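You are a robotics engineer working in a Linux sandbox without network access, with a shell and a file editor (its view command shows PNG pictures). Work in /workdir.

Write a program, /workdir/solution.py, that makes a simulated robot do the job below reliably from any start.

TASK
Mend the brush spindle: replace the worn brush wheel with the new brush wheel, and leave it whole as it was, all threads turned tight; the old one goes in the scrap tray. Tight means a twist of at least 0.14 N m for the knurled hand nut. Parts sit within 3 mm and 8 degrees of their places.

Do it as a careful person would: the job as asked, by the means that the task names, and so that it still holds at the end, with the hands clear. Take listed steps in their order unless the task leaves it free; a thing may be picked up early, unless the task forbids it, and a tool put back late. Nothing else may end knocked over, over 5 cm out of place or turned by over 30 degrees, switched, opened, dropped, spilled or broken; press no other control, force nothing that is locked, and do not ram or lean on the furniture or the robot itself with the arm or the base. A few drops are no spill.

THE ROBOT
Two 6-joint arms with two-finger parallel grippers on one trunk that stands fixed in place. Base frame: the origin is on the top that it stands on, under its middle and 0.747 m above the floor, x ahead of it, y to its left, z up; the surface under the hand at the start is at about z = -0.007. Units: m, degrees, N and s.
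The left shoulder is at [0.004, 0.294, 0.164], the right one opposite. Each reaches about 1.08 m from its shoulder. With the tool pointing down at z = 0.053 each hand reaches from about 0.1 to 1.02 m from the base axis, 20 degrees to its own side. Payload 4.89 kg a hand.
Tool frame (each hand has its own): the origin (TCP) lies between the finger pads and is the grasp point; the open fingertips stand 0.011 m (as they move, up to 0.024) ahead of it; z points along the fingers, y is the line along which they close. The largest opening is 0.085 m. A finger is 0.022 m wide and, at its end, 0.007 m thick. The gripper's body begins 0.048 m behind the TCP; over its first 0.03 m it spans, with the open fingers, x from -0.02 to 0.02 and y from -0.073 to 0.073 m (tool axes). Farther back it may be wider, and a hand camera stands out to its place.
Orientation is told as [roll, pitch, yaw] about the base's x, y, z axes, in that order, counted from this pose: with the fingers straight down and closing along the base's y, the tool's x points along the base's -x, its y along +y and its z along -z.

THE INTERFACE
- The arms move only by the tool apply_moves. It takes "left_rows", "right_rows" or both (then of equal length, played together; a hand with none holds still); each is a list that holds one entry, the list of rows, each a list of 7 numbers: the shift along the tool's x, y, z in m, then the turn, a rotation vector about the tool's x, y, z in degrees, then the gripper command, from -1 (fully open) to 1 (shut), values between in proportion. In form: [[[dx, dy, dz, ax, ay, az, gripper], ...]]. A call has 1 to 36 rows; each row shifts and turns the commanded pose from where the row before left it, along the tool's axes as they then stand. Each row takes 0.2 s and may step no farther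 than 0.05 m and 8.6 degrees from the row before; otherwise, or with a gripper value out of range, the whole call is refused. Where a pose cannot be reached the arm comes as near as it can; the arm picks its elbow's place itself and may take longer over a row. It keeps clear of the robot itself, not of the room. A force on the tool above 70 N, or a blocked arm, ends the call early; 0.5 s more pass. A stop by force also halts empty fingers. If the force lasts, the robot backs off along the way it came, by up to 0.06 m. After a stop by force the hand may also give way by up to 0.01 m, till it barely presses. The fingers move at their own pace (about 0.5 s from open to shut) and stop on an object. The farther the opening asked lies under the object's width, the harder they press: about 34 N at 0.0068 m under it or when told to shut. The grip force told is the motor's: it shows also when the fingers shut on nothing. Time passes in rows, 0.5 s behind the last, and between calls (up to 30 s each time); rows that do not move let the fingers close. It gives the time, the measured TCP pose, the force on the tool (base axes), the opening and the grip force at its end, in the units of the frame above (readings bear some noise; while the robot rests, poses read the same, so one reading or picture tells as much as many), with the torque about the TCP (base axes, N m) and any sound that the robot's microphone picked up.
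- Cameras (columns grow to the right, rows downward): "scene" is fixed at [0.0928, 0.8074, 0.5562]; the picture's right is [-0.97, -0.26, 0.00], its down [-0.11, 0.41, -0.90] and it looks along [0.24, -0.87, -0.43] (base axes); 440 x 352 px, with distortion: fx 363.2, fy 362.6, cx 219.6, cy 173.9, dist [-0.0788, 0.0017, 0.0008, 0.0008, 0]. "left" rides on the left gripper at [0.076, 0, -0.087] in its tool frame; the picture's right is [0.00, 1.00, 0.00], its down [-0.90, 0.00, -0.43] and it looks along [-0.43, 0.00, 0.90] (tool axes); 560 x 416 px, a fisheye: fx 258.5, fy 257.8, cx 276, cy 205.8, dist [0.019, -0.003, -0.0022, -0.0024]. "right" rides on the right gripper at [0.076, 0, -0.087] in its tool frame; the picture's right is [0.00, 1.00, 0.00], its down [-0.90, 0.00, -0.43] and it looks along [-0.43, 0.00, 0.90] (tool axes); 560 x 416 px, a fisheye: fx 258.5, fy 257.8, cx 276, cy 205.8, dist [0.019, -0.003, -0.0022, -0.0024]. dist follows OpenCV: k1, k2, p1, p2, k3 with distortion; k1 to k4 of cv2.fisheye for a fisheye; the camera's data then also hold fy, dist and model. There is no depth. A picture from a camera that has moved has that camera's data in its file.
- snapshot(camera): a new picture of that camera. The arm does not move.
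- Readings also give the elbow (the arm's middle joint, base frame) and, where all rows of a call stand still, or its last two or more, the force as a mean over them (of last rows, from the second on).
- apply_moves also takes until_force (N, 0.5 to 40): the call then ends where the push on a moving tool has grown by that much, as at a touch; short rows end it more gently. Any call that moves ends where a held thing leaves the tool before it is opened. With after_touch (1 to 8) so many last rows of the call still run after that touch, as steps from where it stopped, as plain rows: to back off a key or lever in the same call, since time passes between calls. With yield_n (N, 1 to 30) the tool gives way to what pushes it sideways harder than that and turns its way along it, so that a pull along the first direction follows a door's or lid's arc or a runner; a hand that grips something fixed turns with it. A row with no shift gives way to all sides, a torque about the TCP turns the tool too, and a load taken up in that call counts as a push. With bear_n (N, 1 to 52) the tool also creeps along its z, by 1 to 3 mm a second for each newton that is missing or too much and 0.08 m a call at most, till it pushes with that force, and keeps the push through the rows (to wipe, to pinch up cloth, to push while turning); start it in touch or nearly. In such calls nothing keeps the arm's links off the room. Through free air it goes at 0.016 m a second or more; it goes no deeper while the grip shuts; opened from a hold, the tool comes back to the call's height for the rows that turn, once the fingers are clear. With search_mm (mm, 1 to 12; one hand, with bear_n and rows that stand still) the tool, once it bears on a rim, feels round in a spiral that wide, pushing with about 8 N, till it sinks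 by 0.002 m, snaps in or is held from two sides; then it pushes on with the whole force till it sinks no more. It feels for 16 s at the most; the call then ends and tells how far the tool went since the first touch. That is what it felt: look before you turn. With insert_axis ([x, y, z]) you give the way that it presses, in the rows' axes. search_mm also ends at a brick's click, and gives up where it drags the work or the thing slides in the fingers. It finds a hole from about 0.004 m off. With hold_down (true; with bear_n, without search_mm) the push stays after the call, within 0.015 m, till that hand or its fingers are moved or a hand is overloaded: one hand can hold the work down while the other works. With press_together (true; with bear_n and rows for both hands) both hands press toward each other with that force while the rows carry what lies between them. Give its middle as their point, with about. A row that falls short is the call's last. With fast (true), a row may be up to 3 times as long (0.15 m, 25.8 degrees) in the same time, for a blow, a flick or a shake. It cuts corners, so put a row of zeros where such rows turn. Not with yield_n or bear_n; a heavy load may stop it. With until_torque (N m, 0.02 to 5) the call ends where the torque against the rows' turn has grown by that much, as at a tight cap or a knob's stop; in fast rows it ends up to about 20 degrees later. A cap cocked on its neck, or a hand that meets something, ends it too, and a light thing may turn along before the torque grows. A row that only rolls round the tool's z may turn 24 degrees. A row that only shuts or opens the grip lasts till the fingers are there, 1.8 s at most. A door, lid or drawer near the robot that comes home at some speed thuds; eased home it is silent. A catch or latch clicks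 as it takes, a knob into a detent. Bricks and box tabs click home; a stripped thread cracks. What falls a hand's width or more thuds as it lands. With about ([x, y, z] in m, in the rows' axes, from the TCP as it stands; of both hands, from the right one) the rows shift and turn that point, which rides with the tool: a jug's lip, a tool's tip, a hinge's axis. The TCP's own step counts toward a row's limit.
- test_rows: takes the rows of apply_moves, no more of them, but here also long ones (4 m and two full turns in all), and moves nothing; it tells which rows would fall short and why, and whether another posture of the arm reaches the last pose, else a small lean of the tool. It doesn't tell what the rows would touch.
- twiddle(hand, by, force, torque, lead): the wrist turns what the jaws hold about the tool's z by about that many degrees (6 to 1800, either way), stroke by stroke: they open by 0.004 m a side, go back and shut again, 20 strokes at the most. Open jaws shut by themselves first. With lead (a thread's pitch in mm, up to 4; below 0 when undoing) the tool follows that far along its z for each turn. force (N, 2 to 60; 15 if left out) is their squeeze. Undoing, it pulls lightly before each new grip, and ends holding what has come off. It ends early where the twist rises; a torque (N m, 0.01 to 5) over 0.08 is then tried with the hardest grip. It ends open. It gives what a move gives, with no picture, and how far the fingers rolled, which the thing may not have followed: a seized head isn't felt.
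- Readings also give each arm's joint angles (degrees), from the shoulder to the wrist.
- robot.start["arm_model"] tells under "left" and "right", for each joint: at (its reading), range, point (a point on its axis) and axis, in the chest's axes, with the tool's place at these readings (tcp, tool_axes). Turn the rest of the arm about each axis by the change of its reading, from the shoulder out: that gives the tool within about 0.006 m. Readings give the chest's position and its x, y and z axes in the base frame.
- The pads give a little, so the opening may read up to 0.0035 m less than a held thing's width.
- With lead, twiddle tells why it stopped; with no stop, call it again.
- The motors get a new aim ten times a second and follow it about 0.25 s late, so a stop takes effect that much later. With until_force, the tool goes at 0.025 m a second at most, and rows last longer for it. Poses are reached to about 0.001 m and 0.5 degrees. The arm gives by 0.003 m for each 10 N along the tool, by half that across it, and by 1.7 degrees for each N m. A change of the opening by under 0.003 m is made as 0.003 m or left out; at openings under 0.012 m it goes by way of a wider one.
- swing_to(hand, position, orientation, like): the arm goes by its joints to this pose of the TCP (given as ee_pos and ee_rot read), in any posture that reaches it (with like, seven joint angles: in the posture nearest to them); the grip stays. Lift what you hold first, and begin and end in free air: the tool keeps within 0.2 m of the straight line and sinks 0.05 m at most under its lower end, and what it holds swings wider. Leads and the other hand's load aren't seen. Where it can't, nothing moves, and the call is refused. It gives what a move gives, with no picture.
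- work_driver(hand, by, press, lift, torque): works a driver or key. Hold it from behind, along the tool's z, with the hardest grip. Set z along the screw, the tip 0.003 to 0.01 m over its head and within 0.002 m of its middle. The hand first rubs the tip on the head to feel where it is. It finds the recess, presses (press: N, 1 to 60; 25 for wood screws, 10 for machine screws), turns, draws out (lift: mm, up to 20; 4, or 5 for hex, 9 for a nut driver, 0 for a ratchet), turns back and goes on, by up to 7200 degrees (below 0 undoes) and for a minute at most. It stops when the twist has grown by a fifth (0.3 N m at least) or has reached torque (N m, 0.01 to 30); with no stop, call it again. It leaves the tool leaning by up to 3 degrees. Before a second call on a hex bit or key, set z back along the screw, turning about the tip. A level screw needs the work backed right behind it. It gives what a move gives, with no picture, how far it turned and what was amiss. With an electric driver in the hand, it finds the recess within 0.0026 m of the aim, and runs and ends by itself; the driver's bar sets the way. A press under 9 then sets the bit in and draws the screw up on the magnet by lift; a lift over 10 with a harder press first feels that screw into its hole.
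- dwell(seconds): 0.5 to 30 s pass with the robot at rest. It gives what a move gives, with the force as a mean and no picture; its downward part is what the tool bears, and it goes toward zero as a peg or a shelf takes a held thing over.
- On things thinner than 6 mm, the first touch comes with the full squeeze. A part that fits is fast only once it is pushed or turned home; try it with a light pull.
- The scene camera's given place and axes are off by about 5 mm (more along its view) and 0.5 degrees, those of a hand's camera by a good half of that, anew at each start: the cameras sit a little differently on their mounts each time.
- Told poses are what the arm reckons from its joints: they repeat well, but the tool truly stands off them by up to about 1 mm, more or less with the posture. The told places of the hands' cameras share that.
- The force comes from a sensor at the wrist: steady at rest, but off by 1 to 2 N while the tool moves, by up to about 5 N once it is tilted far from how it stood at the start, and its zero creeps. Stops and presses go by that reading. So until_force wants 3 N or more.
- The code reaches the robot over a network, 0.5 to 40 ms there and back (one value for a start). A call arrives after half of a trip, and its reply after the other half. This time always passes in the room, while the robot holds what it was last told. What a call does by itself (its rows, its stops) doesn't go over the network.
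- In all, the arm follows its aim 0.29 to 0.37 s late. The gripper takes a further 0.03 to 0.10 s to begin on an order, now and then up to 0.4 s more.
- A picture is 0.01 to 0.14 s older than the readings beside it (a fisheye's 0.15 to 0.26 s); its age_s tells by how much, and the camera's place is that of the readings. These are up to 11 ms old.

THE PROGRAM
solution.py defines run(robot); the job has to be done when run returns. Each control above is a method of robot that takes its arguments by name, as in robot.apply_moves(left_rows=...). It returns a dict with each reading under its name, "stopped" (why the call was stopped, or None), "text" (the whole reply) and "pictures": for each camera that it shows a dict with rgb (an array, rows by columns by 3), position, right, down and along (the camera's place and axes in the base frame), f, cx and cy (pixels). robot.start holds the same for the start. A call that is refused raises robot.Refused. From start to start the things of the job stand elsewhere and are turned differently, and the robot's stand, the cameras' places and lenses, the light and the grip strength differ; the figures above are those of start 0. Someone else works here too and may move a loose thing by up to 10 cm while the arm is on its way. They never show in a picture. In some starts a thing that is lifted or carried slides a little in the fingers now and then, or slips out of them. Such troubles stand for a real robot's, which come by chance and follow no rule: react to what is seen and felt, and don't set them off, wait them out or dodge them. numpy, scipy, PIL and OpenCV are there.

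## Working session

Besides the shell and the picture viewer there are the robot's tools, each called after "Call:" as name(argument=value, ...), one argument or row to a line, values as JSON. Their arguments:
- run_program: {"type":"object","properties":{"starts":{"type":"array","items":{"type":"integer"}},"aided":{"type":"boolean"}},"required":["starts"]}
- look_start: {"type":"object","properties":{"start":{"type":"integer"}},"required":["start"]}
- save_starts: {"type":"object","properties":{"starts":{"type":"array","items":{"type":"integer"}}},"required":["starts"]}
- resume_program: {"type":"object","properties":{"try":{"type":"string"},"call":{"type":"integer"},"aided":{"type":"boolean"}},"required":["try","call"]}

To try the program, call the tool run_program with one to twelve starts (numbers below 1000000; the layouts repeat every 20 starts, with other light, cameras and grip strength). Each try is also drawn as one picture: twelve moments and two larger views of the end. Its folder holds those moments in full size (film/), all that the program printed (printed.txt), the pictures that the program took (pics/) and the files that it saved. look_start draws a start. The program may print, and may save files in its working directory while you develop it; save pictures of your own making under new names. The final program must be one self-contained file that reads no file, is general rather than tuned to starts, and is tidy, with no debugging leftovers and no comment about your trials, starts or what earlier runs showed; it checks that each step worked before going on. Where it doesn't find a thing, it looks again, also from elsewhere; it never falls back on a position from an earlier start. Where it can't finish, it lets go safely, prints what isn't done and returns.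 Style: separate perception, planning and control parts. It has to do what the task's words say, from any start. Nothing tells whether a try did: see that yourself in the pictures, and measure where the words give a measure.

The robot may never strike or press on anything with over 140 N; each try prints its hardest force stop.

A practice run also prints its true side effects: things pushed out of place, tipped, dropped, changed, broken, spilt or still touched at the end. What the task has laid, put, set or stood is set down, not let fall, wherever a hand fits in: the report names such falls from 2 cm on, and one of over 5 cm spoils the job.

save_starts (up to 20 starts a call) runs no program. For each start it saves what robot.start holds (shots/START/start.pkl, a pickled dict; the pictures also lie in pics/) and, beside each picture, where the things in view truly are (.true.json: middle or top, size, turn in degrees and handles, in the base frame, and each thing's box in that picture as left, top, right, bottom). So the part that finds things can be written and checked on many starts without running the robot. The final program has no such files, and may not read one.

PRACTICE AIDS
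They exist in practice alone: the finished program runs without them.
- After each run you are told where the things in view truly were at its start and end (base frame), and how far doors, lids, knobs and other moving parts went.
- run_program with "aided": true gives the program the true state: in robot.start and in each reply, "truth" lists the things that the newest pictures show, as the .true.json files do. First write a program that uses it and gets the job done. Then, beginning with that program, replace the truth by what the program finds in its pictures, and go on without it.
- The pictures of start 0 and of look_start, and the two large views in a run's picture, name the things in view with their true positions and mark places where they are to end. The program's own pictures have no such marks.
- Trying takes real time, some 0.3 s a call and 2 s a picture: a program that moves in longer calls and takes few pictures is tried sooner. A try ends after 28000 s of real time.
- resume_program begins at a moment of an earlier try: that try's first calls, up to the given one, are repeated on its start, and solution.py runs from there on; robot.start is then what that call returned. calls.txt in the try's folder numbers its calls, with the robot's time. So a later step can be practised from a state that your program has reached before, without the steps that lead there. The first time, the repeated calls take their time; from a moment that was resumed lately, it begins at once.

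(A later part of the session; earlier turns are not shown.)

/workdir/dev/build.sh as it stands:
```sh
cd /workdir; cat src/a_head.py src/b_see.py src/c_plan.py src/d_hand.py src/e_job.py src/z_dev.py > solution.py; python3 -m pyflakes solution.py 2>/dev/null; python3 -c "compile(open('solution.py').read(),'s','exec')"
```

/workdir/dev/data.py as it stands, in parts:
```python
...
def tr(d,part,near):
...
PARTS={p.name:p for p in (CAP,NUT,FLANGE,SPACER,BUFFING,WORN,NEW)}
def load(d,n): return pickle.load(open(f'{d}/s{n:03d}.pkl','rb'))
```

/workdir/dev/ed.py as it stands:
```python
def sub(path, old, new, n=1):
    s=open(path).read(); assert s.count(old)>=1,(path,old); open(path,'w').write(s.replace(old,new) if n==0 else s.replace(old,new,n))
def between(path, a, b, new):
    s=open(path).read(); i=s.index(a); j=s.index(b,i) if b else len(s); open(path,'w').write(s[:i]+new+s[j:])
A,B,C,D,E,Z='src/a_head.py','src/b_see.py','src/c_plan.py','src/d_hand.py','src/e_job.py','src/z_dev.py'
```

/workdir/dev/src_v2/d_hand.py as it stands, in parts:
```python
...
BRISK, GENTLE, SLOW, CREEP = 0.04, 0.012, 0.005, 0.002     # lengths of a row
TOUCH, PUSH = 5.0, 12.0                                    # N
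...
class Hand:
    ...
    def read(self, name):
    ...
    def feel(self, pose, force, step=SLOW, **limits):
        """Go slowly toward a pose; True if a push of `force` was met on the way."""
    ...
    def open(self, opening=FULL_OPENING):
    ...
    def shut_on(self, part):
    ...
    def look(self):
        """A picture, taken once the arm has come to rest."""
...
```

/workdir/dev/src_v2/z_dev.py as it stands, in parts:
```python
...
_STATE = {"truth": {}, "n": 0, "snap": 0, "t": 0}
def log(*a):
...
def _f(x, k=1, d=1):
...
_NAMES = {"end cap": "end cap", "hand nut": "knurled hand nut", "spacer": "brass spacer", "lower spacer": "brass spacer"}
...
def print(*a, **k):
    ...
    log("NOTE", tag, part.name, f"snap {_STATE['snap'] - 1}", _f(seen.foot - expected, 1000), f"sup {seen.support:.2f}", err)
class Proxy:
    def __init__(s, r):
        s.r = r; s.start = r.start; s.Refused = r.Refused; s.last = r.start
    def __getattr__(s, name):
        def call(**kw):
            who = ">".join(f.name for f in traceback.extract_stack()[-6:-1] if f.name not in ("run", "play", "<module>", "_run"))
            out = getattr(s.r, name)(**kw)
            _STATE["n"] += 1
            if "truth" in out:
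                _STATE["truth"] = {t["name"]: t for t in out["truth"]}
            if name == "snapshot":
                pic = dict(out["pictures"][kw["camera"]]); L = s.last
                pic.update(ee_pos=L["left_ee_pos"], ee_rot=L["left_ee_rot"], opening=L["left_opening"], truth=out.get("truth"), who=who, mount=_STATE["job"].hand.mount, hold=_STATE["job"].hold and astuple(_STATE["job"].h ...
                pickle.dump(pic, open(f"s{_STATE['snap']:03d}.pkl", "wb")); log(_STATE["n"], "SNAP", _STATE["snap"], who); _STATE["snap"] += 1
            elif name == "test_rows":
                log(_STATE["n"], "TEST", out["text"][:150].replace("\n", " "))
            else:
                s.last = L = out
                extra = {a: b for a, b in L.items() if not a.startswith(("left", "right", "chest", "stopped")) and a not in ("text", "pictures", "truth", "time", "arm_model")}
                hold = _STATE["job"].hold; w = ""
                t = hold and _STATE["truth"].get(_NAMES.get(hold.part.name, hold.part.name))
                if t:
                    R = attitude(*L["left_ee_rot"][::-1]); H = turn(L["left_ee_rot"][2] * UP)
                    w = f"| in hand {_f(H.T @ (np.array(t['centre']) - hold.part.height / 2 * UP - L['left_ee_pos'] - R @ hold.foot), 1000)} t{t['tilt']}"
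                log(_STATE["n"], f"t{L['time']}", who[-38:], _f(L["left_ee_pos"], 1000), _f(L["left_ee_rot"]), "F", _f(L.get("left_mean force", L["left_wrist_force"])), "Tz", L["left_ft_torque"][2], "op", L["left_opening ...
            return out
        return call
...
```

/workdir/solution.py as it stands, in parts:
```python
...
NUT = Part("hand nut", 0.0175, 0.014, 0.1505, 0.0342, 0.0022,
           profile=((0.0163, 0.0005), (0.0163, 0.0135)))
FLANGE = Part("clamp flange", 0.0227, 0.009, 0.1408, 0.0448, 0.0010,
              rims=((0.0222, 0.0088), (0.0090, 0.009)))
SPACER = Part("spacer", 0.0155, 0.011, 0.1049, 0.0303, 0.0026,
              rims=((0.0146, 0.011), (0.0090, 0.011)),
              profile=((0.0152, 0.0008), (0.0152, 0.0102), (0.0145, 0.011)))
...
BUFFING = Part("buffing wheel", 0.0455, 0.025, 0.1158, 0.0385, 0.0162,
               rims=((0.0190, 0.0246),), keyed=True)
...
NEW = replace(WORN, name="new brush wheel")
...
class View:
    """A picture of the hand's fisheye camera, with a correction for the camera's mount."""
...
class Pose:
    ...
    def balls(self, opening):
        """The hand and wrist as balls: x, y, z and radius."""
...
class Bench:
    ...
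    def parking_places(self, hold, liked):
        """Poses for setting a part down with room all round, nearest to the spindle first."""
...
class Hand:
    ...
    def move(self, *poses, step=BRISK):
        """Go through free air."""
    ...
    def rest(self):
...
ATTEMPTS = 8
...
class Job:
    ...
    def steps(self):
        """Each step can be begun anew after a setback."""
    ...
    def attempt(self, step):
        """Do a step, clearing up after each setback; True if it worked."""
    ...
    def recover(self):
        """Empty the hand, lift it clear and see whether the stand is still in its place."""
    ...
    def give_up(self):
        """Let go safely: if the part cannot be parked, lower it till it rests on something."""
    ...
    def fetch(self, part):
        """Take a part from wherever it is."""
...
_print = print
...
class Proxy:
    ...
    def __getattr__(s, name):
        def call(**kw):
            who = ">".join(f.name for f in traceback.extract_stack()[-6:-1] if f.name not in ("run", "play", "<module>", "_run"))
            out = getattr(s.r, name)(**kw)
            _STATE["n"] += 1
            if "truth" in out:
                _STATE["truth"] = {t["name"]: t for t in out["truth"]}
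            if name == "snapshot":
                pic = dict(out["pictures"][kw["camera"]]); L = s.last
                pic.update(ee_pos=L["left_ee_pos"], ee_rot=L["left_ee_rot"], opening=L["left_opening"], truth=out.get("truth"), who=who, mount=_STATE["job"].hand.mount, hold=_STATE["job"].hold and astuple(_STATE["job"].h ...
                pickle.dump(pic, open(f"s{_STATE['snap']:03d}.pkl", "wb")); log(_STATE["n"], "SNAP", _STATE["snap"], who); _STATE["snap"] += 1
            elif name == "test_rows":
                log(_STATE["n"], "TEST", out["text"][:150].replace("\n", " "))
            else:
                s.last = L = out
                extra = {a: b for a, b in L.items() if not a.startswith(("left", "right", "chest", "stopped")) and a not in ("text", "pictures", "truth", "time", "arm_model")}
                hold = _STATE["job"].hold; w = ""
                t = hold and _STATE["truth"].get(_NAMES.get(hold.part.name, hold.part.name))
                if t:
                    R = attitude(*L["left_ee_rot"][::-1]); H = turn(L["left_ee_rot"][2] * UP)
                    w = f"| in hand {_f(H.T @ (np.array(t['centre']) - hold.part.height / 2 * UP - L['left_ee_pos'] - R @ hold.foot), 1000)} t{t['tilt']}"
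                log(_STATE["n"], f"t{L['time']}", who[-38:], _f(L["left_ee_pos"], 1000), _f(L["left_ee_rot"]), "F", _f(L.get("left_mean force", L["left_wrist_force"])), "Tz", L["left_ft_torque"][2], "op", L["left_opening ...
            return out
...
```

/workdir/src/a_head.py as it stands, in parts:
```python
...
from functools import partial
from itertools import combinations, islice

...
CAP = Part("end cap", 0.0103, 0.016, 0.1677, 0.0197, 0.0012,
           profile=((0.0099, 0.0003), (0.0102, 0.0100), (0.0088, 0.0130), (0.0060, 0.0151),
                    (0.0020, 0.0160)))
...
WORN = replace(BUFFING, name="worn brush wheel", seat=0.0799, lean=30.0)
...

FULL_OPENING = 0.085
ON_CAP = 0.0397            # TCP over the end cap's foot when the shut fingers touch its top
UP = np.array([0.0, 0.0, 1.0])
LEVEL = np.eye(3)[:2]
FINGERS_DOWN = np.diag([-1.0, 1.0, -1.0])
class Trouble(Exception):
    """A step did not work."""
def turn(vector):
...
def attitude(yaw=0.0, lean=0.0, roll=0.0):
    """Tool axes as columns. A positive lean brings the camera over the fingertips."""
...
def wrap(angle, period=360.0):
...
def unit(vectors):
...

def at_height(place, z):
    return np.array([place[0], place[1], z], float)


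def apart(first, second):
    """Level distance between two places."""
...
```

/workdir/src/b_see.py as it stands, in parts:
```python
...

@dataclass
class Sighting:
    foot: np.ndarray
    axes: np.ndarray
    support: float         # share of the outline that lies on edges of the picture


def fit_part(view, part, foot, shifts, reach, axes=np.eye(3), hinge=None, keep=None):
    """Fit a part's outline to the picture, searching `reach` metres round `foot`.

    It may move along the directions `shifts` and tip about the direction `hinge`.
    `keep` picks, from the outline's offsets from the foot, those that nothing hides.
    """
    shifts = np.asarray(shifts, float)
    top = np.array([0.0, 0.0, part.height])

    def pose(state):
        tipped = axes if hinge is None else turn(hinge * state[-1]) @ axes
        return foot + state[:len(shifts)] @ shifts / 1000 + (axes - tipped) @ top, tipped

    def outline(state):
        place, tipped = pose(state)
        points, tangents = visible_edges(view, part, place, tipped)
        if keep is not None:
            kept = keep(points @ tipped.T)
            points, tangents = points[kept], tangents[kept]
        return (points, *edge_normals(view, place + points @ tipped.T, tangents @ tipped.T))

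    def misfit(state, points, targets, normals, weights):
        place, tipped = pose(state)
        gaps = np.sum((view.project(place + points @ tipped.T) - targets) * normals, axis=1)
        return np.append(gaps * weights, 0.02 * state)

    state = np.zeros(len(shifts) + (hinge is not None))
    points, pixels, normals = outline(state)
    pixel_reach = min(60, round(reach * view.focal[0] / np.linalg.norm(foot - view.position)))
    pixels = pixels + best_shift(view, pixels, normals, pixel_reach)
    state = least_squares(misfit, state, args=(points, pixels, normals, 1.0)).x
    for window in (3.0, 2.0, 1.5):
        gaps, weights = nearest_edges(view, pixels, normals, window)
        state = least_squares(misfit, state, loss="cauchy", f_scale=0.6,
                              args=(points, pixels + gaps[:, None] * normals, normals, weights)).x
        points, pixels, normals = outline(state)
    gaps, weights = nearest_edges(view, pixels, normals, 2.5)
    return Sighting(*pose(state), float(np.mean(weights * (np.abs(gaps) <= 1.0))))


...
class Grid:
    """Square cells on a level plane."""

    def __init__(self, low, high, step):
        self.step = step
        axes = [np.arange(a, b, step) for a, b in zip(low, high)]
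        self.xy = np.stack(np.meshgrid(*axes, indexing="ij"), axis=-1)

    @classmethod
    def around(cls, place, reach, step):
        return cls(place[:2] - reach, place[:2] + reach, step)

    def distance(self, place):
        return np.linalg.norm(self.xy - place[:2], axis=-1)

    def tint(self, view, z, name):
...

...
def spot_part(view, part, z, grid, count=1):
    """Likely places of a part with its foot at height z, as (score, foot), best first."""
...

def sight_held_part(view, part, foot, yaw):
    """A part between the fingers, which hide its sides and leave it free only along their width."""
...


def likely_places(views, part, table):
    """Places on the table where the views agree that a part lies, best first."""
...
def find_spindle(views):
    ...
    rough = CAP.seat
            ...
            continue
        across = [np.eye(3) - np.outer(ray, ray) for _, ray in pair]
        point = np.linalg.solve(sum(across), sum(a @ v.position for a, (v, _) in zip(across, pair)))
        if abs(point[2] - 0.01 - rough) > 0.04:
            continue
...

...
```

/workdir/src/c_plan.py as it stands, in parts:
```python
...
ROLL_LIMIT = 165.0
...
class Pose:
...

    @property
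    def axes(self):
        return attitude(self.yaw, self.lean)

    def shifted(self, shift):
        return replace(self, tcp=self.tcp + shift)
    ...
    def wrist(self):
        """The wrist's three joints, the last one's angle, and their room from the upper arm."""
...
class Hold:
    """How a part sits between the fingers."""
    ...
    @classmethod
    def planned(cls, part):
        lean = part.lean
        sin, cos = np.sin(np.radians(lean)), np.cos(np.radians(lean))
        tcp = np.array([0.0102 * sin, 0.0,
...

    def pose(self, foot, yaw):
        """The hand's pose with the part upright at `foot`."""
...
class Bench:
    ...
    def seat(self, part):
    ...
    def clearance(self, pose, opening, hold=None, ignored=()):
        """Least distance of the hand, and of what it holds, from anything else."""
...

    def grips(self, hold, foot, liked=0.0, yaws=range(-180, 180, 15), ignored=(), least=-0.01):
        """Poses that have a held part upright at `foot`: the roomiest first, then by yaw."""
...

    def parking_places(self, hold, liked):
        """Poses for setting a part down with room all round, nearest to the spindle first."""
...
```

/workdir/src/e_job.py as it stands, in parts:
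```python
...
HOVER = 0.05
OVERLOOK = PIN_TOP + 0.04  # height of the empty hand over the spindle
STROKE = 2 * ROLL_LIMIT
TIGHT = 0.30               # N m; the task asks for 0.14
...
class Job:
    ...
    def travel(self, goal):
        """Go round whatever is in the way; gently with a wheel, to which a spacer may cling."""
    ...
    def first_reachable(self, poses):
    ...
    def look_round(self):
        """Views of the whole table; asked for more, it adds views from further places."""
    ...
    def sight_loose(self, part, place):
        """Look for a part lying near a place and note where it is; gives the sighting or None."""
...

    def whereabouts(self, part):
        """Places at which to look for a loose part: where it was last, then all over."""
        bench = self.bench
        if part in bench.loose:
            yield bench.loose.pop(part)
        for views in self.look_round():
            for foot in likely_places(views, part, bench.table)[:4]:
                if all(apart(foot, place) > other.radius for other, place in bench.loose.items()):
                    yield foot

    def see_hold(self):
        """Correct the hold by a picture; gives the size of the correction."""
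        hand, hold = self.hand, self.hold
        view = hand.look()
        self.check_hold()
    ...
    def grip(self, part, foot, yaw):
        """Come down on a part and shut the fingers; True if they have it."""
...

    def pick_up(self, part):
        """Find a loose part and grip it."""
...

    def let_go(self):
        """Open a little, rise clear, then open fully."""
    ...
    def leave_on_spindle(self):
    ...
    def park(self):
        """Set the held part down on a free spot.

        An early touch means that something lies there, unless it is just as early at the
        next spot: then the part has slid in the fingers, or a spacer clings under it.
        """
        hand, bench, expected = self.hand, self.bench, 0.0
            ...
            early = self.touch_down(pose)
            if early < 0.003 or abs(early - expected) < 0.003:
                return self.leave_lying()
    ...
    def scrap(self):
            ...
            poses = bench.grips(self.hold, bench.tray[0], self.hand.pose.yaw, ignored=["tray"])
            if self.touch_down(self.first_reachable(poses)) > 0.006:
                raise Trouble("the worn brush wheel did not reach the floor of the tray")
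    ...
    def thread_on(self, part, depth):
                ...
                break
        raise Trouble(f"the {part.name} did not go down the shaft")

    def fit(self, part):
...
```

```bash
cd /workdir; python3 - <<'E'
exec(open('dev/ed.py').read())
sub(A,"from itertools import combinations, islice","from itertools import combinations, islice, product")
sub(A,'''FULL_OPENING = 0.085
''','''FULL_OPENING = 0.085
CAMERA = np.array([0.076, 0.0, -0.087])                # in the tool's frame
''')
sub(A,'''def at_height(''','''def crossing(lines):
    """The point nearest to some lines, each a point and a direction, and its largest miss."""
    across = [np.eye(3) - np.outer(way, way) for _, way in lines]
    point = np.linalg.solve(sum(across), sum(a @ start for a, (start, _) in zip(across, lines)))
    return point, max(np.linalg.norm(np.cross(way, point - start)) for start, way in lines)


def at_height(''')
between(B,"@dataclass\nclass Sighting","    def outline(state)",'''@dataclass
class Sighting:
    foot: np.ndarray
    axis: np.ndarray
    support: float         # share of the outline that lies on edges of the picture


def fit_part(view, part, foot, shifts, reach, axes=None, keep=None):
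    """Fit a part's outline to the picture, searching `reach` metres round `foot`.

    It may move along the directions `shifts`. It stays upright, unless `axes` are given to
    begin with. `keep` picks, from the outline's offsets from the foot, those that nothing hides.
    """
    shifts = np.asarray(shifts, float)

    def pose(state):
        place = foot + state[:len(shifts)] @ shifts / 1000
        if axes is None:
            return place, np.eye(3)
        tipped = axes @ turn([*state[-2:], 0.0])
        return place + (axes - tipped)[:, 2] * part.height, tipped

''')
sub(B,"state = np.zeros(len(shifts) + (hinge is not None))","state = np.zeros(len(shifts) + 2 * (axes is not None))")
sub(B,'''    return Sighting(*pose(state), float(np.mean(weights * (np.abs(gaps) <= 1.0))))''','''    place, tipped = pose(state)
    return Sighting(place, tipped[:, 2], float(np.mean(weights * (np.abs(gaps) <= 1.0))))''')
sub(B,'''def sight_held_part''','''def locate_tipped(views, part, place):
    """Middle and axis of a part near a place, however it lies, if two views agree on them."""
    half = part.height / 2
    leans = [(0, 0)] + list(product((35, 70), range(0, 360, 30)))

    def fits(view):
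        spots = spot_part(view, part, place[2], Grid.around(place, 0.04 + part.radius, 0.001))
        facing = Rotation.align_vectors([view.position - place], [UP])[0].as_matrix()
        for foot, (lean, yaw) in product([place] + [foot for _, foot in spots], leans):
            axes = facing @ attitude(yaw, lean) @ FINGERS_DOWN
            yield fit_part(view, part, foot + half * (UP - axes[:, 2]), facing.T[:2], 0.01, axes)

    best, found = 1.2, None
    for pair in product(*map(fits, views)):
        first, second = pair
        support, alike = first.support + second.support, first.axis @ second.axis
        if support > best and abs(alike) > 0.95:
            middle, miss = crossing([(view.position, unit(seen.foot + half * seen.axis - view.position))
                                     for view, seen in zip(views, pair)])
            if miss < 0.002 and np.linalg.norm(middle - place) < 0.06:
                axis = unit(first.axis + alike * second.axis)
                best, found = support, (middle, axis * np.sign(axis[2]))
    return found


def sight_held_part''')
sub(B,'''        across = [np.eye(3) - np.outer(ray, ray) for _, ray in pair]
        point = np.linalg.solve(sum(across), sum(a @ v.position for a, (v, _) in zip(across, pair)))
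''','''        point, _ = crossing([(view.position, ray) for view, ray in pair])
''')
sub(C,'''    def planned(cls, part):
        lean = part.lean
''','''    def planned(cls, part, lean=None):
        lean = part.lean if lean is None else lean
''')
sub(C,'''    def shifted(self, shift):''','''    @property
    def camera(self):
        return self.tcp + self.axes @ CAMERA

    def shifted(self, shift):''')
between(C,"    def grips(self","    def parking_places",'''    def by_room(self, poses, part, liked=0.0, ignored=(), least=-0.01):
        """Those of some poses round a part that are free: the roomiest first, then by yaw."""
        rated = [(self.clearance(pose, part.width + 0.02, None, (part, *ignored)), pose)
                 for pose in map(Pose.unwound, poses) if abs(pose.wrist()[1]) < ROLL_LIMIT - 15]
        rated.sort(key=lambda r: 4e-5 * abs(wrap(r[1].yaw - liked)) - r[0])
        return [pose for clearance, pose in rated if clearance > least]

    def grips(self, hold, foot, liked=0.0, yaws=range(-180, 180, 15), **options):
        """Free poses that have a held part upright at `foot`."""
        return self.by_room([hold.pose(foot, yaw) for yaw in yaws], hold.part, liked, **options)

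    def rough_grips(self, part, middle, axis):
        """Free poses, leaning ones too, in which the jaws close across a part's axis."""
        poses = []
        for yaw, lean in product(range(-180, 180, 15), (0.0, 30.0, -30.0)):
            hold = Hold.tipped(part, axis, yaw, lean)
            if abs(axis @ attitude(yaw)[:, 1]) < 0.14 and -31 < hold.lean < 46:
                held = hold.foot + attitude(0.0, hold.lean)[2] * part.height / 2
                poses.append(Pose(middle - attitude(yaw, lean) @ held, yaw, lean))
        return self.by_room(poses, part, least=-0.02)

''')
sub(C,'''    def pose(self, foot, yaw):''','''    @classmethod
    def tipped(cls, part, axis, yaw, lean):
        """For a tipped part. Righted by 45 degrees, even one on its edge will settle flat."""
        along, _, up = axis @ turn(yaw * UP)
        return cls.planned(part, lean - np.clip(np.degrees(np.arctan2(along, up)), -45, 45))

    def pose(self, foot, yaw):''')
sub(E,'''STROKE = 2''','''SLIDE = 0.008              # a part may slide this far in the fingers; no thing is as thin
STROKE = 2''')
sub(E,'''        An early touch means that something lies there, unless it is just as early at the
        next spot: then the part has slid in the fingers, or a spacer clings under it.
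''','''        A touch far too early means that something lies there, unless it is just as early at
        the next spot, as when a spacer clings under the part.
''')
sub(E,"if early < 0.003 or","if early < SLIDE or")
sub(E,"(poses)) > 0.006:","(poses)) > SLIDE:")
sub(E,'''                break
        raise Trouble(f"the {part.name} did not go down the shaft")''','''                break
        if part is not CAP and self.held_height < depth + SLIDE:
            self.leave_on_spindle()
            raise Trouble(f"the {part.name} stopped short or slid, and needs a new grip")
        raise Trouble(f"the {part.name} did not go down the shaft")''')
between(E,"    def whereabouts","    def see_hold",'''    def whereabouts(self, part):
        """Where to look for a loose part: its last place, all over the table, on the stack."""
        bench = self.bench
        if part in bench.loose:
            yield bench.loose.pop(part)
        for views in self.look_round():
            for foot in likely_places(views, part, bench.table)[:4]:
                if all(apart(foot, place) > other.width / 2 for other, place in bench.loose.items()):
                    yield foot
            for foot in likely_places(views, part, bench.seat(part)[2]):
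                if apart(foot, bench.spindle) < WORN.radius:
                    yield foot

''')
between(E,"    def pick_up(self","    def let_go",'''    def grip_upright(self, part, foot):
        """Grip a part that lies flat near a place; True if the fingers have it."""
        for _ in range(3):
            poses = self.bench.grips(Hold.planned(part), foot)
            if not poses:
                break
            pose = self.first_reachable(poses)
            self.travel(pose.shifted(HOVER * UP))
            seen = self.sight_loose(part, foot)
            if not seen:
                break
            if apart(seen.foot, foot) < 0.008 and self.grip(part, seen.foot, pose.yaw):
                return True
            foot = seen.foot
        return False

    def grip_roughly(self, part, foot):
        """Grip and lift a part that lies tipped or cramped near a place; True if that worked."""
        hand, bench = self.hand, self.bench
        views = []
        for pose in bench.rough_grips(part, foot + HOVER * UP, UP):
            if len(views) < 2 and all(apart(pose.camera, view.position) > 0.07 for view in views):
                self.travel(pose)
                views.append(hand.look())
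        found = len(views) == 2 and locate_tipped(views, part, foot)
        log("TIPPED", part.name, _f(foot, 1000), _STATE["snap"] - 2, found and (_f(found[0], 1000), _f(found[1], 1, 2)), _truth(part))
        poses = found and bench.rough_grips(part, *found)
        if not poses:
            return False
        pose = self.first_reachable(poses)
        self.travel(pose.shifted(HOVER * UP))
        hand.open(part.width + 0.018)
        hand.feel(pose.shifted(-0.003 * UP), 3.5, CREEP)
        if not hand.shut_on(part) or hand.feel(pose.shifted(HOVER * UP), PUSH):
            self.let_go()
            return False
        self.hold = Hold.tipped(part, found[1], pose.yaw, pose.lean)
        return True

    def pick_up(self, part):
        """Find a loose part and grip it; one that lies awkwardly is first put straight."""
        self.hand.open()
        for foot in self.whereabouts(part):
            if self.grip_upright(part, foot):
                return
            if self.grip_roughly(part, self.bench.loose.pop(part, foot)):
                self.park()
                if self.grip_upright(part, self.bench.loose[part]):
                    return
        raise Trouble(f"the {part.name} was not found where it can be gripped")

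''')
sub(Z,"class Proxy:",'''def _truth(part):
    t = _STATE["truth"].get(_NAMES.get(part.name, part.name))
    return t and f"truth {_f(t['centre'], 1000, 0)} tilt {t['tilt']} yaw {t['yaw']}"
class Proxy:''')
E
grep -n "sighting.axes\|\.axes" src/b_see.py | head -20; python3 - <<'E'
import pickle
p=pickle.load(open('/workdir/runs/026_start39/s047.pkl','rb'))
print([t for t in p['truth'] if 'spacer' in t['name'] or 'stand' in t['name']])
E
```

```text
31:        self.axes = told @ turn(mount[3:])
37:        local = (np.asarray(points) - self.position) @ self.axes
46:        return self.axes @ np.append(unit(offset) * np.sin(angle), np.cos(angle))
[{'name': 'spindle stand', 'centre': [0.443, 0.301, 0.087], 'size': [0.15, 0.12, 0.176], 'yaw': -52.0, 'tilt': 0, 'foot_top_z': [-0.001, 0.175]}, {'name': 'brass spacer', 'centre': [0.684, 0.671, 0.014], 'size': [0.031, 0.031, 0.011], 'yaw': 35.0, 'tilt': 90, 'foot_top_z': [-0.005, 0.033]}]
```

```bash
cd /workdir; cat > dev/z_trials.py <<'E'

def print(*a, **k):
    _print("PRINT", *a, file=_LOG, flush=True) if not k else _print(*a, **k)
def _run(robot):
    global ATTEMPTS
    job = Job(robot); hand = job.hand
    rng = np.random.default_rng(int(abs(robot.start["left_ee_pos"][0] * 1e4 + robot.start["left_wrist_force"][0] * 10)) + SEED)
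    for name, step in list(job.steps())[:6]:
        log("STEP", name)
        if not job.attempt(step):
            return
    bench = job.bench; ATTEMPTS = 3
    yaw = _STATE["truth"].get("spindle stand", {"yaw": bench.shaft_corner - 30})["yaw"]
    def edge(out):
        sides = [turn((yaw + a) * UP) @ (h + out, rng.uniform(-0.03, 0.03), 0) + bench.spindle for a, h in ((0, .075), (90, .06), (180, .075), (270, .06))]
        return max(sides, key=lambda p: min(apart(p, q) for q in bench.loose.values()) - 0.3 * p[0])
    def ring(r):
        return bench.spindle + turn(rng.uniform(0, 360) * UP) @ (r, 0, 0)
    def release(place, z):
        for dz in np.arange(0, 0.2, 0.01):
            poses = bench.grips(job.hold, at_height(place, bench.table + z + dz), least=0.003)
            if poses: break
        job.travel(job.first_reachable(poses))
    def on_edge():
        hold = replace(job.hold, lean=82.0); job.hold = hold
        pose = job.first_reachable(p.shifted(0.04 * UP) for p in bench.parking_places(hold, 0.0) if (p.shifted(0.04 * UP).balls(0.03) @ [0, 0, 1, -1]).min() > bench.table + 0.005 and abs(p.axes[:, 2] @ unit(p.wrist()[0][2] - p.wrist()[0][1])) < 0.6)
        job.travel(pose.shifted(0.1 * UP)); hand.feel(pose, 8.0)
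    trials = [("edge", SPACER, on_edge), ("edge", NUT, on_edge), ("edge", SPACER, on_edge),
              ("plate edge", NEW, lambda: release(edge(rng.uniform(0.003, 0.025)), 0.025)),
              ("plate edge", FLANGE, lambda: release(edge(rng.uniform(0.002, 0.015)), 0.025)),
              ("plate edge", SPACER, lambda: release(edge(rng.uniform(0.002, 0.012)), 0.025)),
              ("plate", SPACER, lambda: release(ring(0.063), 0.03)),
              ("stack", FLANGE, lambda: release(ring(0.035), 0.189)),
              ("stack", SPACER, lambda: release(ring(0.027), 0.189)),
              ("tray rim", BUFFING, lambda: release(bench.tray[0] + turn(bench.tray[1] * UP) @ (rng.uniform(0.04, 0.1), 0, 0), 0.04)),
              ("stack", NEW, lambda: release(ring(rng.uniform(0.02, 0.08)), 0.2)),
              ("on flange", BUFFING, lambda: release(bench.loose[FLANGE] + turn(rng.uniform(0, 360) * UP) @ (0.03, 0, 0), 0.04))]
    lost = set()
    for index in rng.permutation(len(trials)):
        name, part, go = trials[index]
        if part in lost or (ONLY and name not in ONLY): continue
        try:
            if not job.attempt(lambda: job.fetch(part)):
                lost.add(part); continue
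            go()
            hand.open(hand.opening + 0.012); hand.rest(); job.hold = None
            hand.move(hand.pose.shifted(0.06 * UP))
            log("TRIAL", name, part.name, "call", _STATE["n"], "snap", _STATE["snap"])
            job.recover()
            log("LIES", _truth(part))
            ok = job.attempt(lambda: (job.fetch(part), job.park()))
            log("RESULT", name, part.name, ok, "call", _STATE["n"], _truth(part))
            if not ok: lost.add(part); job.give_up()
        except (Trouble, KeyError) as e:
            log("SETUP FAILED", name, part.name, e); job.give_up()
SEED = 0
ONLY = ()
E
sh dev/build.sh; cat dev/z_trials.py >> solution.py; cat > dev/t19.py <<'E'
exec(open('dev/data.py').read())
# flat parts as a first check of locate_tipped
for d,a,b,name in (('runs/026_start42',38,44,'clamp flange'),('runs/026_start36',22,18,'clamp flange')):
    P=[load(d,n) for n in (a,b)]; part=PARTS[name]; t=tr(P[0],part,np.zeros(3)); t0=time.time()
    r=locate_tipped([View(p,p['mount']) for p in P],part,t['foot']+[0.005,0.003,0]); print(r and ((r[0]-t['centre'])*1000,r[1]),time.time()-t0)
E
python3 dev/t19.py
```

```text
(array([ 0.01, -0.43, -0.11]), array([0.  , 0.03, 1.  ])) 3.191190004348755
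(array([-0.65,  0.47,  0.34]), array([-0.03, -0.02,  1.  ])) 2.4665305614471436
```

Call:
run_program(
  starts=[35,36,37,38,39,41],
  aided=true,
)

```text
start 35: the program ran to its end; ended at 1567 s after 872 calls; force stops 1, the hardest at 70 N; side effects: none; picture: runs/027_start35/film.png
truly, at the start (base frame, m): spindle stand middle [0.391, 0.118, 0.079], turned -127.0 degrees; black brush wheel middle [0.391, 0.118, 0.047], turned -127.0 degrees; new brush wheel middle [0.21, 0.276, 0.004], turned -130.0 degrees; buffing wheel middle [0.391, 0.118, 0.119], turned -127.0 degrees; clamp flange middle [0.391, 0.118, 0.136], turned -127.0 degrees; knurled hand nut middle [0.391, 0.118, 0.149], turned -127.0 degrees; end cap middle [0.391, 0.118, 0.167], turned -127.0 degrees; worn brush wheel middle [0.391, 0.118, 0.083], turned -127.0 degrees; scrap tray inside top [0.422, -0.086, -0.005], turned -108.0 degrees; leaflet middle [0.661, -0.025, 0.124], turned -96.0 degrees; scrap tray middle [0.422, -0.086, 0.002], turned -108.0 degrees
truly, at the end (base frame, m): spindle stand middle [0.391, 0.118, 0.079], turned -127.0 degrees; black brush wheel middle [0.391, 0.118, 0.048], turned -128.0 degrees; new brush wheel middle [0.222, -0.193, 0.004], turned -164.0 degrees; brass spacer middle [0.455, 0.129, 0.017], turned 87.0 degrees; buffing wheel middle [0.471, 0.36, 0.004], turned -135.0 degrees; clamp flange middle [0.456, 0.06, -0.004], turned -162.0 degrees; knurled hand nut middle [0.39, 0.279, -0.002], turned -30.0 degrees; end cap middle [0.25, 0.06, -0.001], turned -126.0 degrees; worn brush wheel middle [0.391, 0.118, 0.084], turned -127.0 degrees; scrap tray inside top [0.422, -0.086, -0.005], turned -107.0 degrees;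 scrap tray middle [0.422, -0.086, 0.002], turned -107.0 degrees; leaflet middle [0.661, -0.025, 0.124], turned -96.0 degrees

start 36: the program ran to its end; ended at 1944 s after 1341 calls; force stops 0; side effects: bs flange on the floor; picture: runs/027_start36/film.png
truly, at the start (base frame, m): spindle stand middle [0.355, 0.084, 0.085], turned -139.0 degrees; black brush wheel middle [0.355, 0.084, 0.053], turned -139.0 degrees; new brush wheel middle [0.463, 0.252, 0.009], turned 138.0 degrees; buffing wheel middle [0.355, 0.084, 0.125], turned -139.0 degrees; clamp flange middle [0.355, 0.084, 0.142], turned -139.0 degrees; knurled hand nut middle [0.355, 0.084, 0.154], turned -139.0 degrees; end cap middle [0.355, 0.084, 0.173], turned -139.0 degrees; worn brush wheel middle [0.355, 0.084, 0.089], turned -139.0 degrees; scrap tray inside top [0.344, -0.127, 0.001], turned -137.0 degrees; leaflet middle [0.679, -0.06, 0.129], turned -98.0 degrees; scrap tray middle [0.344, -0.127, 0.008], turned -137.0 degrees
truly, at the end (base frame, m):

start 37: the program ran to its end; ended at 2008 s after 1299 calls; force stops 2, the hardest at 253 N; side effects: none; picture: runs/027_start37/film.png
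truly, at the start (base frame, m): spindle stand middle [0.377, 0.262, 0.084], turned -33.0 degrees; black brush wheel middle [0.377, 0.261, 0.053], turned -33.0 degrees; new brush wheel middle [0.222, 0.479, 0.009], turned 164.0 degrees; buffing wheel middle [0.377, 0.261, 0.125], turned -33.0 degrees; clamp flange middle [0.377, 0.261, 0.142], turned -33.0 degrees; knurled hand nut middle [0.377, 0.262, 0.154], turned -33.0 degrees; end cap middle [0.377, 0.262, 0.172], turned -33.0 degrees; worn brush wheel middle [0.377, 0.261, 0.089], turned -33.0 degrees; scrap tray inside top [0.344, 0.015, 0.001], turned -107.0 degrees; scrap tray middle [0.344, 0.015, 0.008], turned -107.0 degrees; spares box lid middle [0.562, 0.814, 0.063], turned -78.0 degrees; spares box middle [0.562, 0.814, 0.035], turned -78.0 degrees; leaflet middle [0.607, 0.303, 0.129], turned -75.0 degrees
truly, at the end (base frame, m): spindle stand middle [0.377, 0.261, 0.084], turned -33.0 degrees; black brush wheel middle [0.377, 0.262, 0.053], turned -33.0 degrees; new brush wheel middle [0.248, 0.209, 0.01], turned -163.0 degrees; brass spacer middle [0.446, 0.204, 0.012], turned -123.0 degrees; buffing wheel middle [0.45, 0.581, 0.009], turned -45.0 degrees; clamp flange middle [-0.023, 0.337, 0.001], turned -120.0 degrees; knurled hand nut middle [0.24, 0.157, 0.004], turned 85.0 degrees; end cap middle [0.39, 0.418, 0.005], turned 13.0 degrees; worn brush wheel middle [0.377, 0.262, 0.089], turned -33.0 degrees; scrap tray inside top [0.344, 0.015, 0.001], turned -107.0 degrees; leaflet middle [0.607, 0.303, 0.129], turned -75.0 degrees; scrap tray middle [0.344, 0.015, 0.008], turned -107.0 degrees

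start 38: the program ran to its end; ended at 1558 s after 1009 calls; force stops 2, the hardest at 85 N; side effects: none; picture: runs/027_start38/film.png
truly, at the start (base frame, m): spindle stand middle [0.339, 0.157, 0.082], turned -83.0 degrees; black brush wheel middle [0.339, 0.157, 0.05], turned -83.0 degrees; new brush wheel middle [0.472, 0.031, 0.006], turned -172.0 degrees; buffing wheel middle [0.339, 0.157, 0.122], turned -83.0 degrees; clamp flange middle [0.339, 0.157, 0.139], turned -83.0 degrees; knurled hand nut middle [0.339, 0.157, 0.152], turned -83.0 degrees; end cap middle [0.339, 0.157, 0.17], turned -83.0 degrees; worn brush wheel middle [0.339, 0.157, 0.086], turned -83.0 degrees; scrap tray inside top [0.265, -0.061, -0.002], turned -113.0 degrees
truly, at the end (base frame, m): spindle stand middle [0.339, 0.157, 0.082], turned -83.0 degrees; black brush wheel middle [0.338, 0.158, 0.05], turned -82.0 degrees; new brush wheel middle [0.51, 0.241, 0.006], turned 36.0 degrees; brass spacer middle [0.358, 0.068, -0.001], turned 21.0 degrees; buffing wheel middle [0.391, 0.421, 0.006], turned -74.0 degrees; clamp flange middle [0.17, 0.099, -0.002], turned 1.0 degrees; knurled hand nut middle [0.411, 0.3, 0.001], turned 146.0 degrees; end cap middle [0.491, 0.14, 0.002], turned -126.0 degrees; worn brush wheel middle [0.339, 0.158, 0.086], turned -83.0 degrees; scrap tray inside top [0.265, -0.06, -0.002], turned -113.0 degrees; leaflet middle [0.731, 0.055, 0.127], turned -95.0 degrees; scrap tray middle [0.265, -0.06, 0.005], turned -113.0 degrees; spares box lid middle [0.81, 0.519, 0.06], turned -96.0 degrees; spares box middle [0.81, 0.519, 0.032], turned -96.0 degrees

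start 39: the program ran to its end; ended at 2042 s after 1290 calls; force stops 1, the hardest at 182 N; side effects: none; picture: runs/027_start39/film.png
truly, at the start (base frame, m): spindle stand middle [0.443, 0.301, 0.087], turned -52.0 degrees; black brush wheel middle [0.443, 0.301, 0.056], turned -52.0 degrees; new brush wheel middle [0.197, 0.19, 0.012], turned 151.0 degrees; buffing wheel middle [0.443, 0.301, 0.127], turned -52.0 degrees; clamp flange middle [0.443, 0.301, 0.144], turned -52.0 degrees; knurled hand nut middle [0.443, 0.301, 0.157], turned -52.0 degrees; end cap middle [0.443, 0.301, 0.175], turned -52.0 degrees; worn brush wheel middle [0.443, 0.301, 0.091], turned -52.0 degrees; scrap tray inside top [0.387, 0.001, 0.003], turned -91.0 degrees; leaflet middle [0.681, 0.172, 0.132], turned -81.0 degrees; scrap tray middle [0.387, 0.001, 0.01], turned -91.0 degrees
truly, at the end (base frame, m):

start 41: the program ran to its end; ended at 1348 s after 851 calls; force stops 1, the hardest at 70 N; side effects: belts box lid was pushed out of place; picture: runs/027_start41/film.png
truly, at the start (base frame, m): spindle stand middle [0.43, 0.059, 0.087], turned -142.0 degrees; black brush wheel middle [0.43, 0.059, 0.055], turned -142.0 degrees; new brush wheel middle [0.227, 0.304, 0.011], turned -107.0 degrees; buffing wheel middle [0.43, 0.059, 0.127], turned -142.0 degrees; clamp flange middle [0.43, 0.059, 0.144], turned -142.0 degrees; knurled hand nut middle [0.43, 0.059, 0.156], turned -142.0 degrees; end cap middle [0.43, 0.059, 0.175], turned -142.0 degrees; worn brush wheel middle [0.43, 0.059, 0.091], turned -142.0 degrees; scrap tray inside top [0.469, -0.144, 0.003], turned -67.0 degrees; leaflet middle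 [0.65, 0.148, 0.131], turned -74.0 degrees; bearing oil bottle cap middle [0.785, -0.361, 0.118], turned -80.0 degrees; scrap tray middle [0.469, -0.144, 0.01], turned -67.0 degrees
truly, at the end (base frame, m): spindle stand middle [0.43, 0.059, 0.087], turned -142.0 degrees; black brush wheel middle [0.43, 0.059, 0.055], turned -142.0 degrees; new brush wheel middle [0.183, -0.08, 0.011], turned -104.0 degrees; brass spacer middle [0.428, 0.008, 0.024], turned -94.0 degrees; buffing wheel middle [0.291, -0.18, 0.011], turned 5.0 degrees; clamp flange middle [0.469, -0.017, 0.003], turned -62.0 degrees; knurled hand nut middle [0.29, -0.02, 0.006], turned 55.0 degrees; end cap middle [0.29, 0.12, 0.007], turned -144.0 degrees; worn brush wheel middle [0.43, 0.059, 0.091], turned -141.0 degrees; scrap tray inside top [0.472, -0.15, 0.003], turned -67.0 degrees; scrap tray middle [0.472, -0.15, 0.01], turned -67.0 degrees
```

```bash
cd /workdir; for d in runs/027*; do echo $d; grep -n "STOP" $d/log.txt | grep -v "changed by as much\|held thing left\|torque" | cut -c1-250; done; for d in runs/027*; do echo $d; grep "^TRIAL\|^LIES\|^RESULT\|^SETUP" $d/log.txt | tr '\n' ' ' | sed 's/TRIAL/\n/g; s/SETUP/\nSETUP/g; s/RESULT [a-z ]*/=> /g; s/truth //g; s/ yaw [-0-9.]*//g; s/ brush wheel//g; s/LIES//g' | cut -c1-130; echo; done
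```

```text
runs/027_start35
717:619 t1048.8 <lambda>>release>travel>move [434.5 43.0 79.0] [0.4 30.4 -59.9] F [2.0 0.3 1.3] Tz 0.07 op 0.0372 36.6 STOP stopped in row 25 (left hand): the force on the tool passed its limit at 70 N (the readings are from after the stop); the comm
runs/027_start36
runs/027_start37
504:434 t674.3 pick_up>grip_upright>grip>move [369.5 270.0 124.7] [-0.1 0.2 -45.2] F [-2.3 0.4 2.1] Tz 0.01 op 0.0849 0.0 STOP stopped in row 4 (left hand): the force on the tool passed its limit at 253 N (the readings are from after the stop); the c
561:479 t762.1 pick_up>grip_upright>grip>move [369.7 270.2 124.6] [-0.1 0.2 -45.0] F [-1.8 0.7 3.0] Tz 0.03 op 0.0849 0.0 STOP stopped in row 4 (left hand): the force on the tool passed its limit at 186 N (the readings are from after the stop); the c
runs/027_start38
803:687 t1049.9 pick_up>grip_upright>grip>move [345.3 181.5 93.6] [1.3 -0.2 75.0] F [-0.8 0.9 1.4] Tz -0.04 op 0.0851 1.2 STOP stopped in row 4 (left hand): the force on the tool passed its limit at 83 N (the readings are from after the stop); the co
863:738 t1131.1 pick_up>grip_upright>grip>move [348.3 134.2 96.6] [-0.7 0.4 -75.1] F [-0.1 1.0 3.4] Tz -0.02 op 0.0856 1.2 STOP stopped in row 3 (left hand): the force on the tool passed its limit at 85 N (the readings are from after the stop); the c
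runs/027_start39
1331:1162 t1807.2 pick_up>grip_upright>grip>move [431.9 310.6 126.8] [0.0 -0.3 -30.0] F [-2.0 -0.7 2.8] Tz -0.01 op 0.0852 0.1 STOP stopped in row 5 (left hand): the force on the tool passed its limit at 182 N (the readings are from after the stop); 
runs/027_start41
424:368 t540.7 pick_up>grip_roughly>travel>move [539.9 595.4 92.4] [0.0 -30.1 15.0] F [-0.8 -0.7 3.5] Tz 0.05 op 0.0853 0.1 STOP stopped in row 25 (left hand): the force on the tool passed its limit at 70 N (the readings are from after the stop); the
runs/027_start35

 plate spacer call 182 snap 22  None => False call 370 None 
 stack new call 398 snap 85  [353 55 33] tilt 50 => True call 478 [471 360 4] tilt 0 
 stack clamp flange call 491 snap 105  [287 250 -4] tilt 180 => True call 532 None 
 edge hand nut call 546 snap 115  None => True call 588 None 
SETUP FAILED tray rim buffing wheel stopped in row 6 (left hand): the held thing left the tool; the commanded pose is now the meas
SETUP FAILED plate edge new stopped in row 25 (left hand): the force on the tool passed its limit at 70 N (the readings are from a
 plate edge clamp flange call 649 snap 132  [441 55 6] tilt 149 => False call 843 [456 60 -4] tilt 180 
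SETUP FAILED on flange buffing wheel Part(name='clamp flange', radius=0.0227, height=0.009, seat=0.1408, width=0.0448, tips=0.001,

runs/027_start36

 edge spacer call 185 snap 22  [626 258 2] tilt 180 => True call 227 [329 239 2] tilt 180 
 stack spacer call 240 snap 32  None => True call 281 [330 240 2] tilt 180 
SETUP FAILED edge spacer stopped in row 5 (left hand): the held thing left the tool; the commanded pose is now the measured one 
 stack clamp flange call 310 snap 44  None => False call 435 [-1325 -523 -739] tilt 180 
 tray rim buffing wheel call 456 snap 87  None => False call 588 None 
 edge hand nut call 606 snap 131  None => True call 648 None 
 plate spacer call 661 snap 141  [294 98 22] tilt 180 => False call 887 None 
 stack new call 910 snap 213  None => False call 1337 None 

runs/027_start37

 plate edge new call 187 snap 23  [271 331 9] tilt 0 => True call 231 [428 599 9] tilt 0 
SETUP FAILED tray rim buffing wheel stopped in row 9 (left hand): the held thing left the tool; the commanded pose is now the meas
 edge hand nut call 263 snap 37  [311 681 4] tilt 180 => True call 309 [249 161 4] tilt 180 
 edge spacer call 323 snap 48  [315 718 2] tilt 0 => True call 365 [470 121 2] tilt 0 
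 stack clamp flange call 378 snap 58  [-23 337 1] tilt 180 => False call 523 [-23 337 1] tilt 180 
 stack spacer call 540 snap 105  [464 372 2] tilt 0 => True call 581 [469 120 2] tilt 0 
 stack new call 597 snap 116  [274 188 11] tilt 176 => False call 992 [248 209 10] tilt 176 
 plate spacer call 1009 snap 196  [362 201 22] tilt 0 => True call 1166 None 
SETUP FAILED on flange buffing wheel Part(name='clamp flange', radius=0.0227, height=0.009, seat=0.1408, width=0.0448, tips=0.001,
 plate edge spacer call 1208 snap 238  [446 204 12] tilt 90 => False call 1291 [446 204 12] tilt 90 

runs/027_start38

 edge spacer call 184 snap 22  [390 437 -1] tilt 180 => True call 226 [191 100 -1] tilt 180 
 edge hand nut call 240 snap 32  None => True call 282 [411 300 1] tilt 180 
 plate edge spacer call 295 snap 42  [350 73 9] tilt 125 => False call 487 None 
 on flange buffing wheel call 506 snap 105  [527 250 13] tilt 10 => True call 550 [395 422 6] tilt 0 
 stack clamp flange call 563 snap 116  [606 56 -2] tilt 0 => True call 604 [490 241 -2] tilt 0 
 tray rim buffing wheel call 620 snap 127  [284 -21 22] tilt 17 => True call 825 [391 421 6] tilt 0 
 plate edge clamp flange call 838 snap 176  [262 168 10] tilt 34 => True call 901 [170 99 -2] tilt 0 
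 stack new call 920 snap 191  [395 21 6] tilt 0 => True call 948 [510 241 6] tilt 0 
 plate edge new call 964 snap 198  [347 32 13] tilt 10 => True call 1009 [510 241 6] tilt 0 

runs/027_start39

 plate edge clamp flange call 184 snap 22  [395 381 14] tilt 31 => True call 247 [510 540 4] tilt 0 
 plate edge spacer call 260 snap 35  [486 220 14] tilt 90 => True call 323 [550 420 5] tilt 0 
 plate edge new call 339 snap 49  [492 212 24] tilt 18 => True call 384 [250 160 12] tilt 0 
 plate spacer call 397 snap 60  [463 361 25] tilt 0 => False call 509 [463 361 25] tilt 0 
 stack new call 533 snap 98  [313 330 15] tilt 170 => False call 920 [294 338 12] tilt 180 
 on flange buffing wheel call 939 snap 178  [474 542 18] tilt 10 => True call 969 [255 161 12] tilt 0 
 edge hand nut call 983 snap 184  [413 526 6] tilt 180 => True call 1010 None 
 stack clamp flange call 1023 snap 189  None => False call 1225 None 
 tray rim buffing wheel call 1244 snap 249  None => True call 1290 None 

runs/027_start41

 on flange buffing wheel call 200 snap 25  [387 254 18] tilt 10 => True call 244 [190 56 11] tilt 0 
 plate edge new call 260 snap 37  [507 4 22] tilt 16 => True call 305 [190 -79 11] tilt 0 
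 plate edge clamp flange call 318 snap 48  [459 -13 15] tilt 34 => False call 368 [459 -13 15] tilt 34 
 edge spacer call 386 snap 64  [397 303 14] tilt 90 => True call 453 [350 200 4] tilt 0 
 plate spacer call 466 snap 78  [432 -3 29] tilt 21 => False call 618 [432 -3 29] tilt 21 
 edge hand nut call 636 snap 124  None => True call 678 [290 -20 6] tilt 180 
 tray rim buffing wheel call 694 snap 135  [506 -128 26] tilt 15 => True call 787 [291 -180 11] tilt 0 
 stack new call 803 snap 158  [462 -33 27] tilt 24 => True call 851 [183 -80 11] tilt 0 
```

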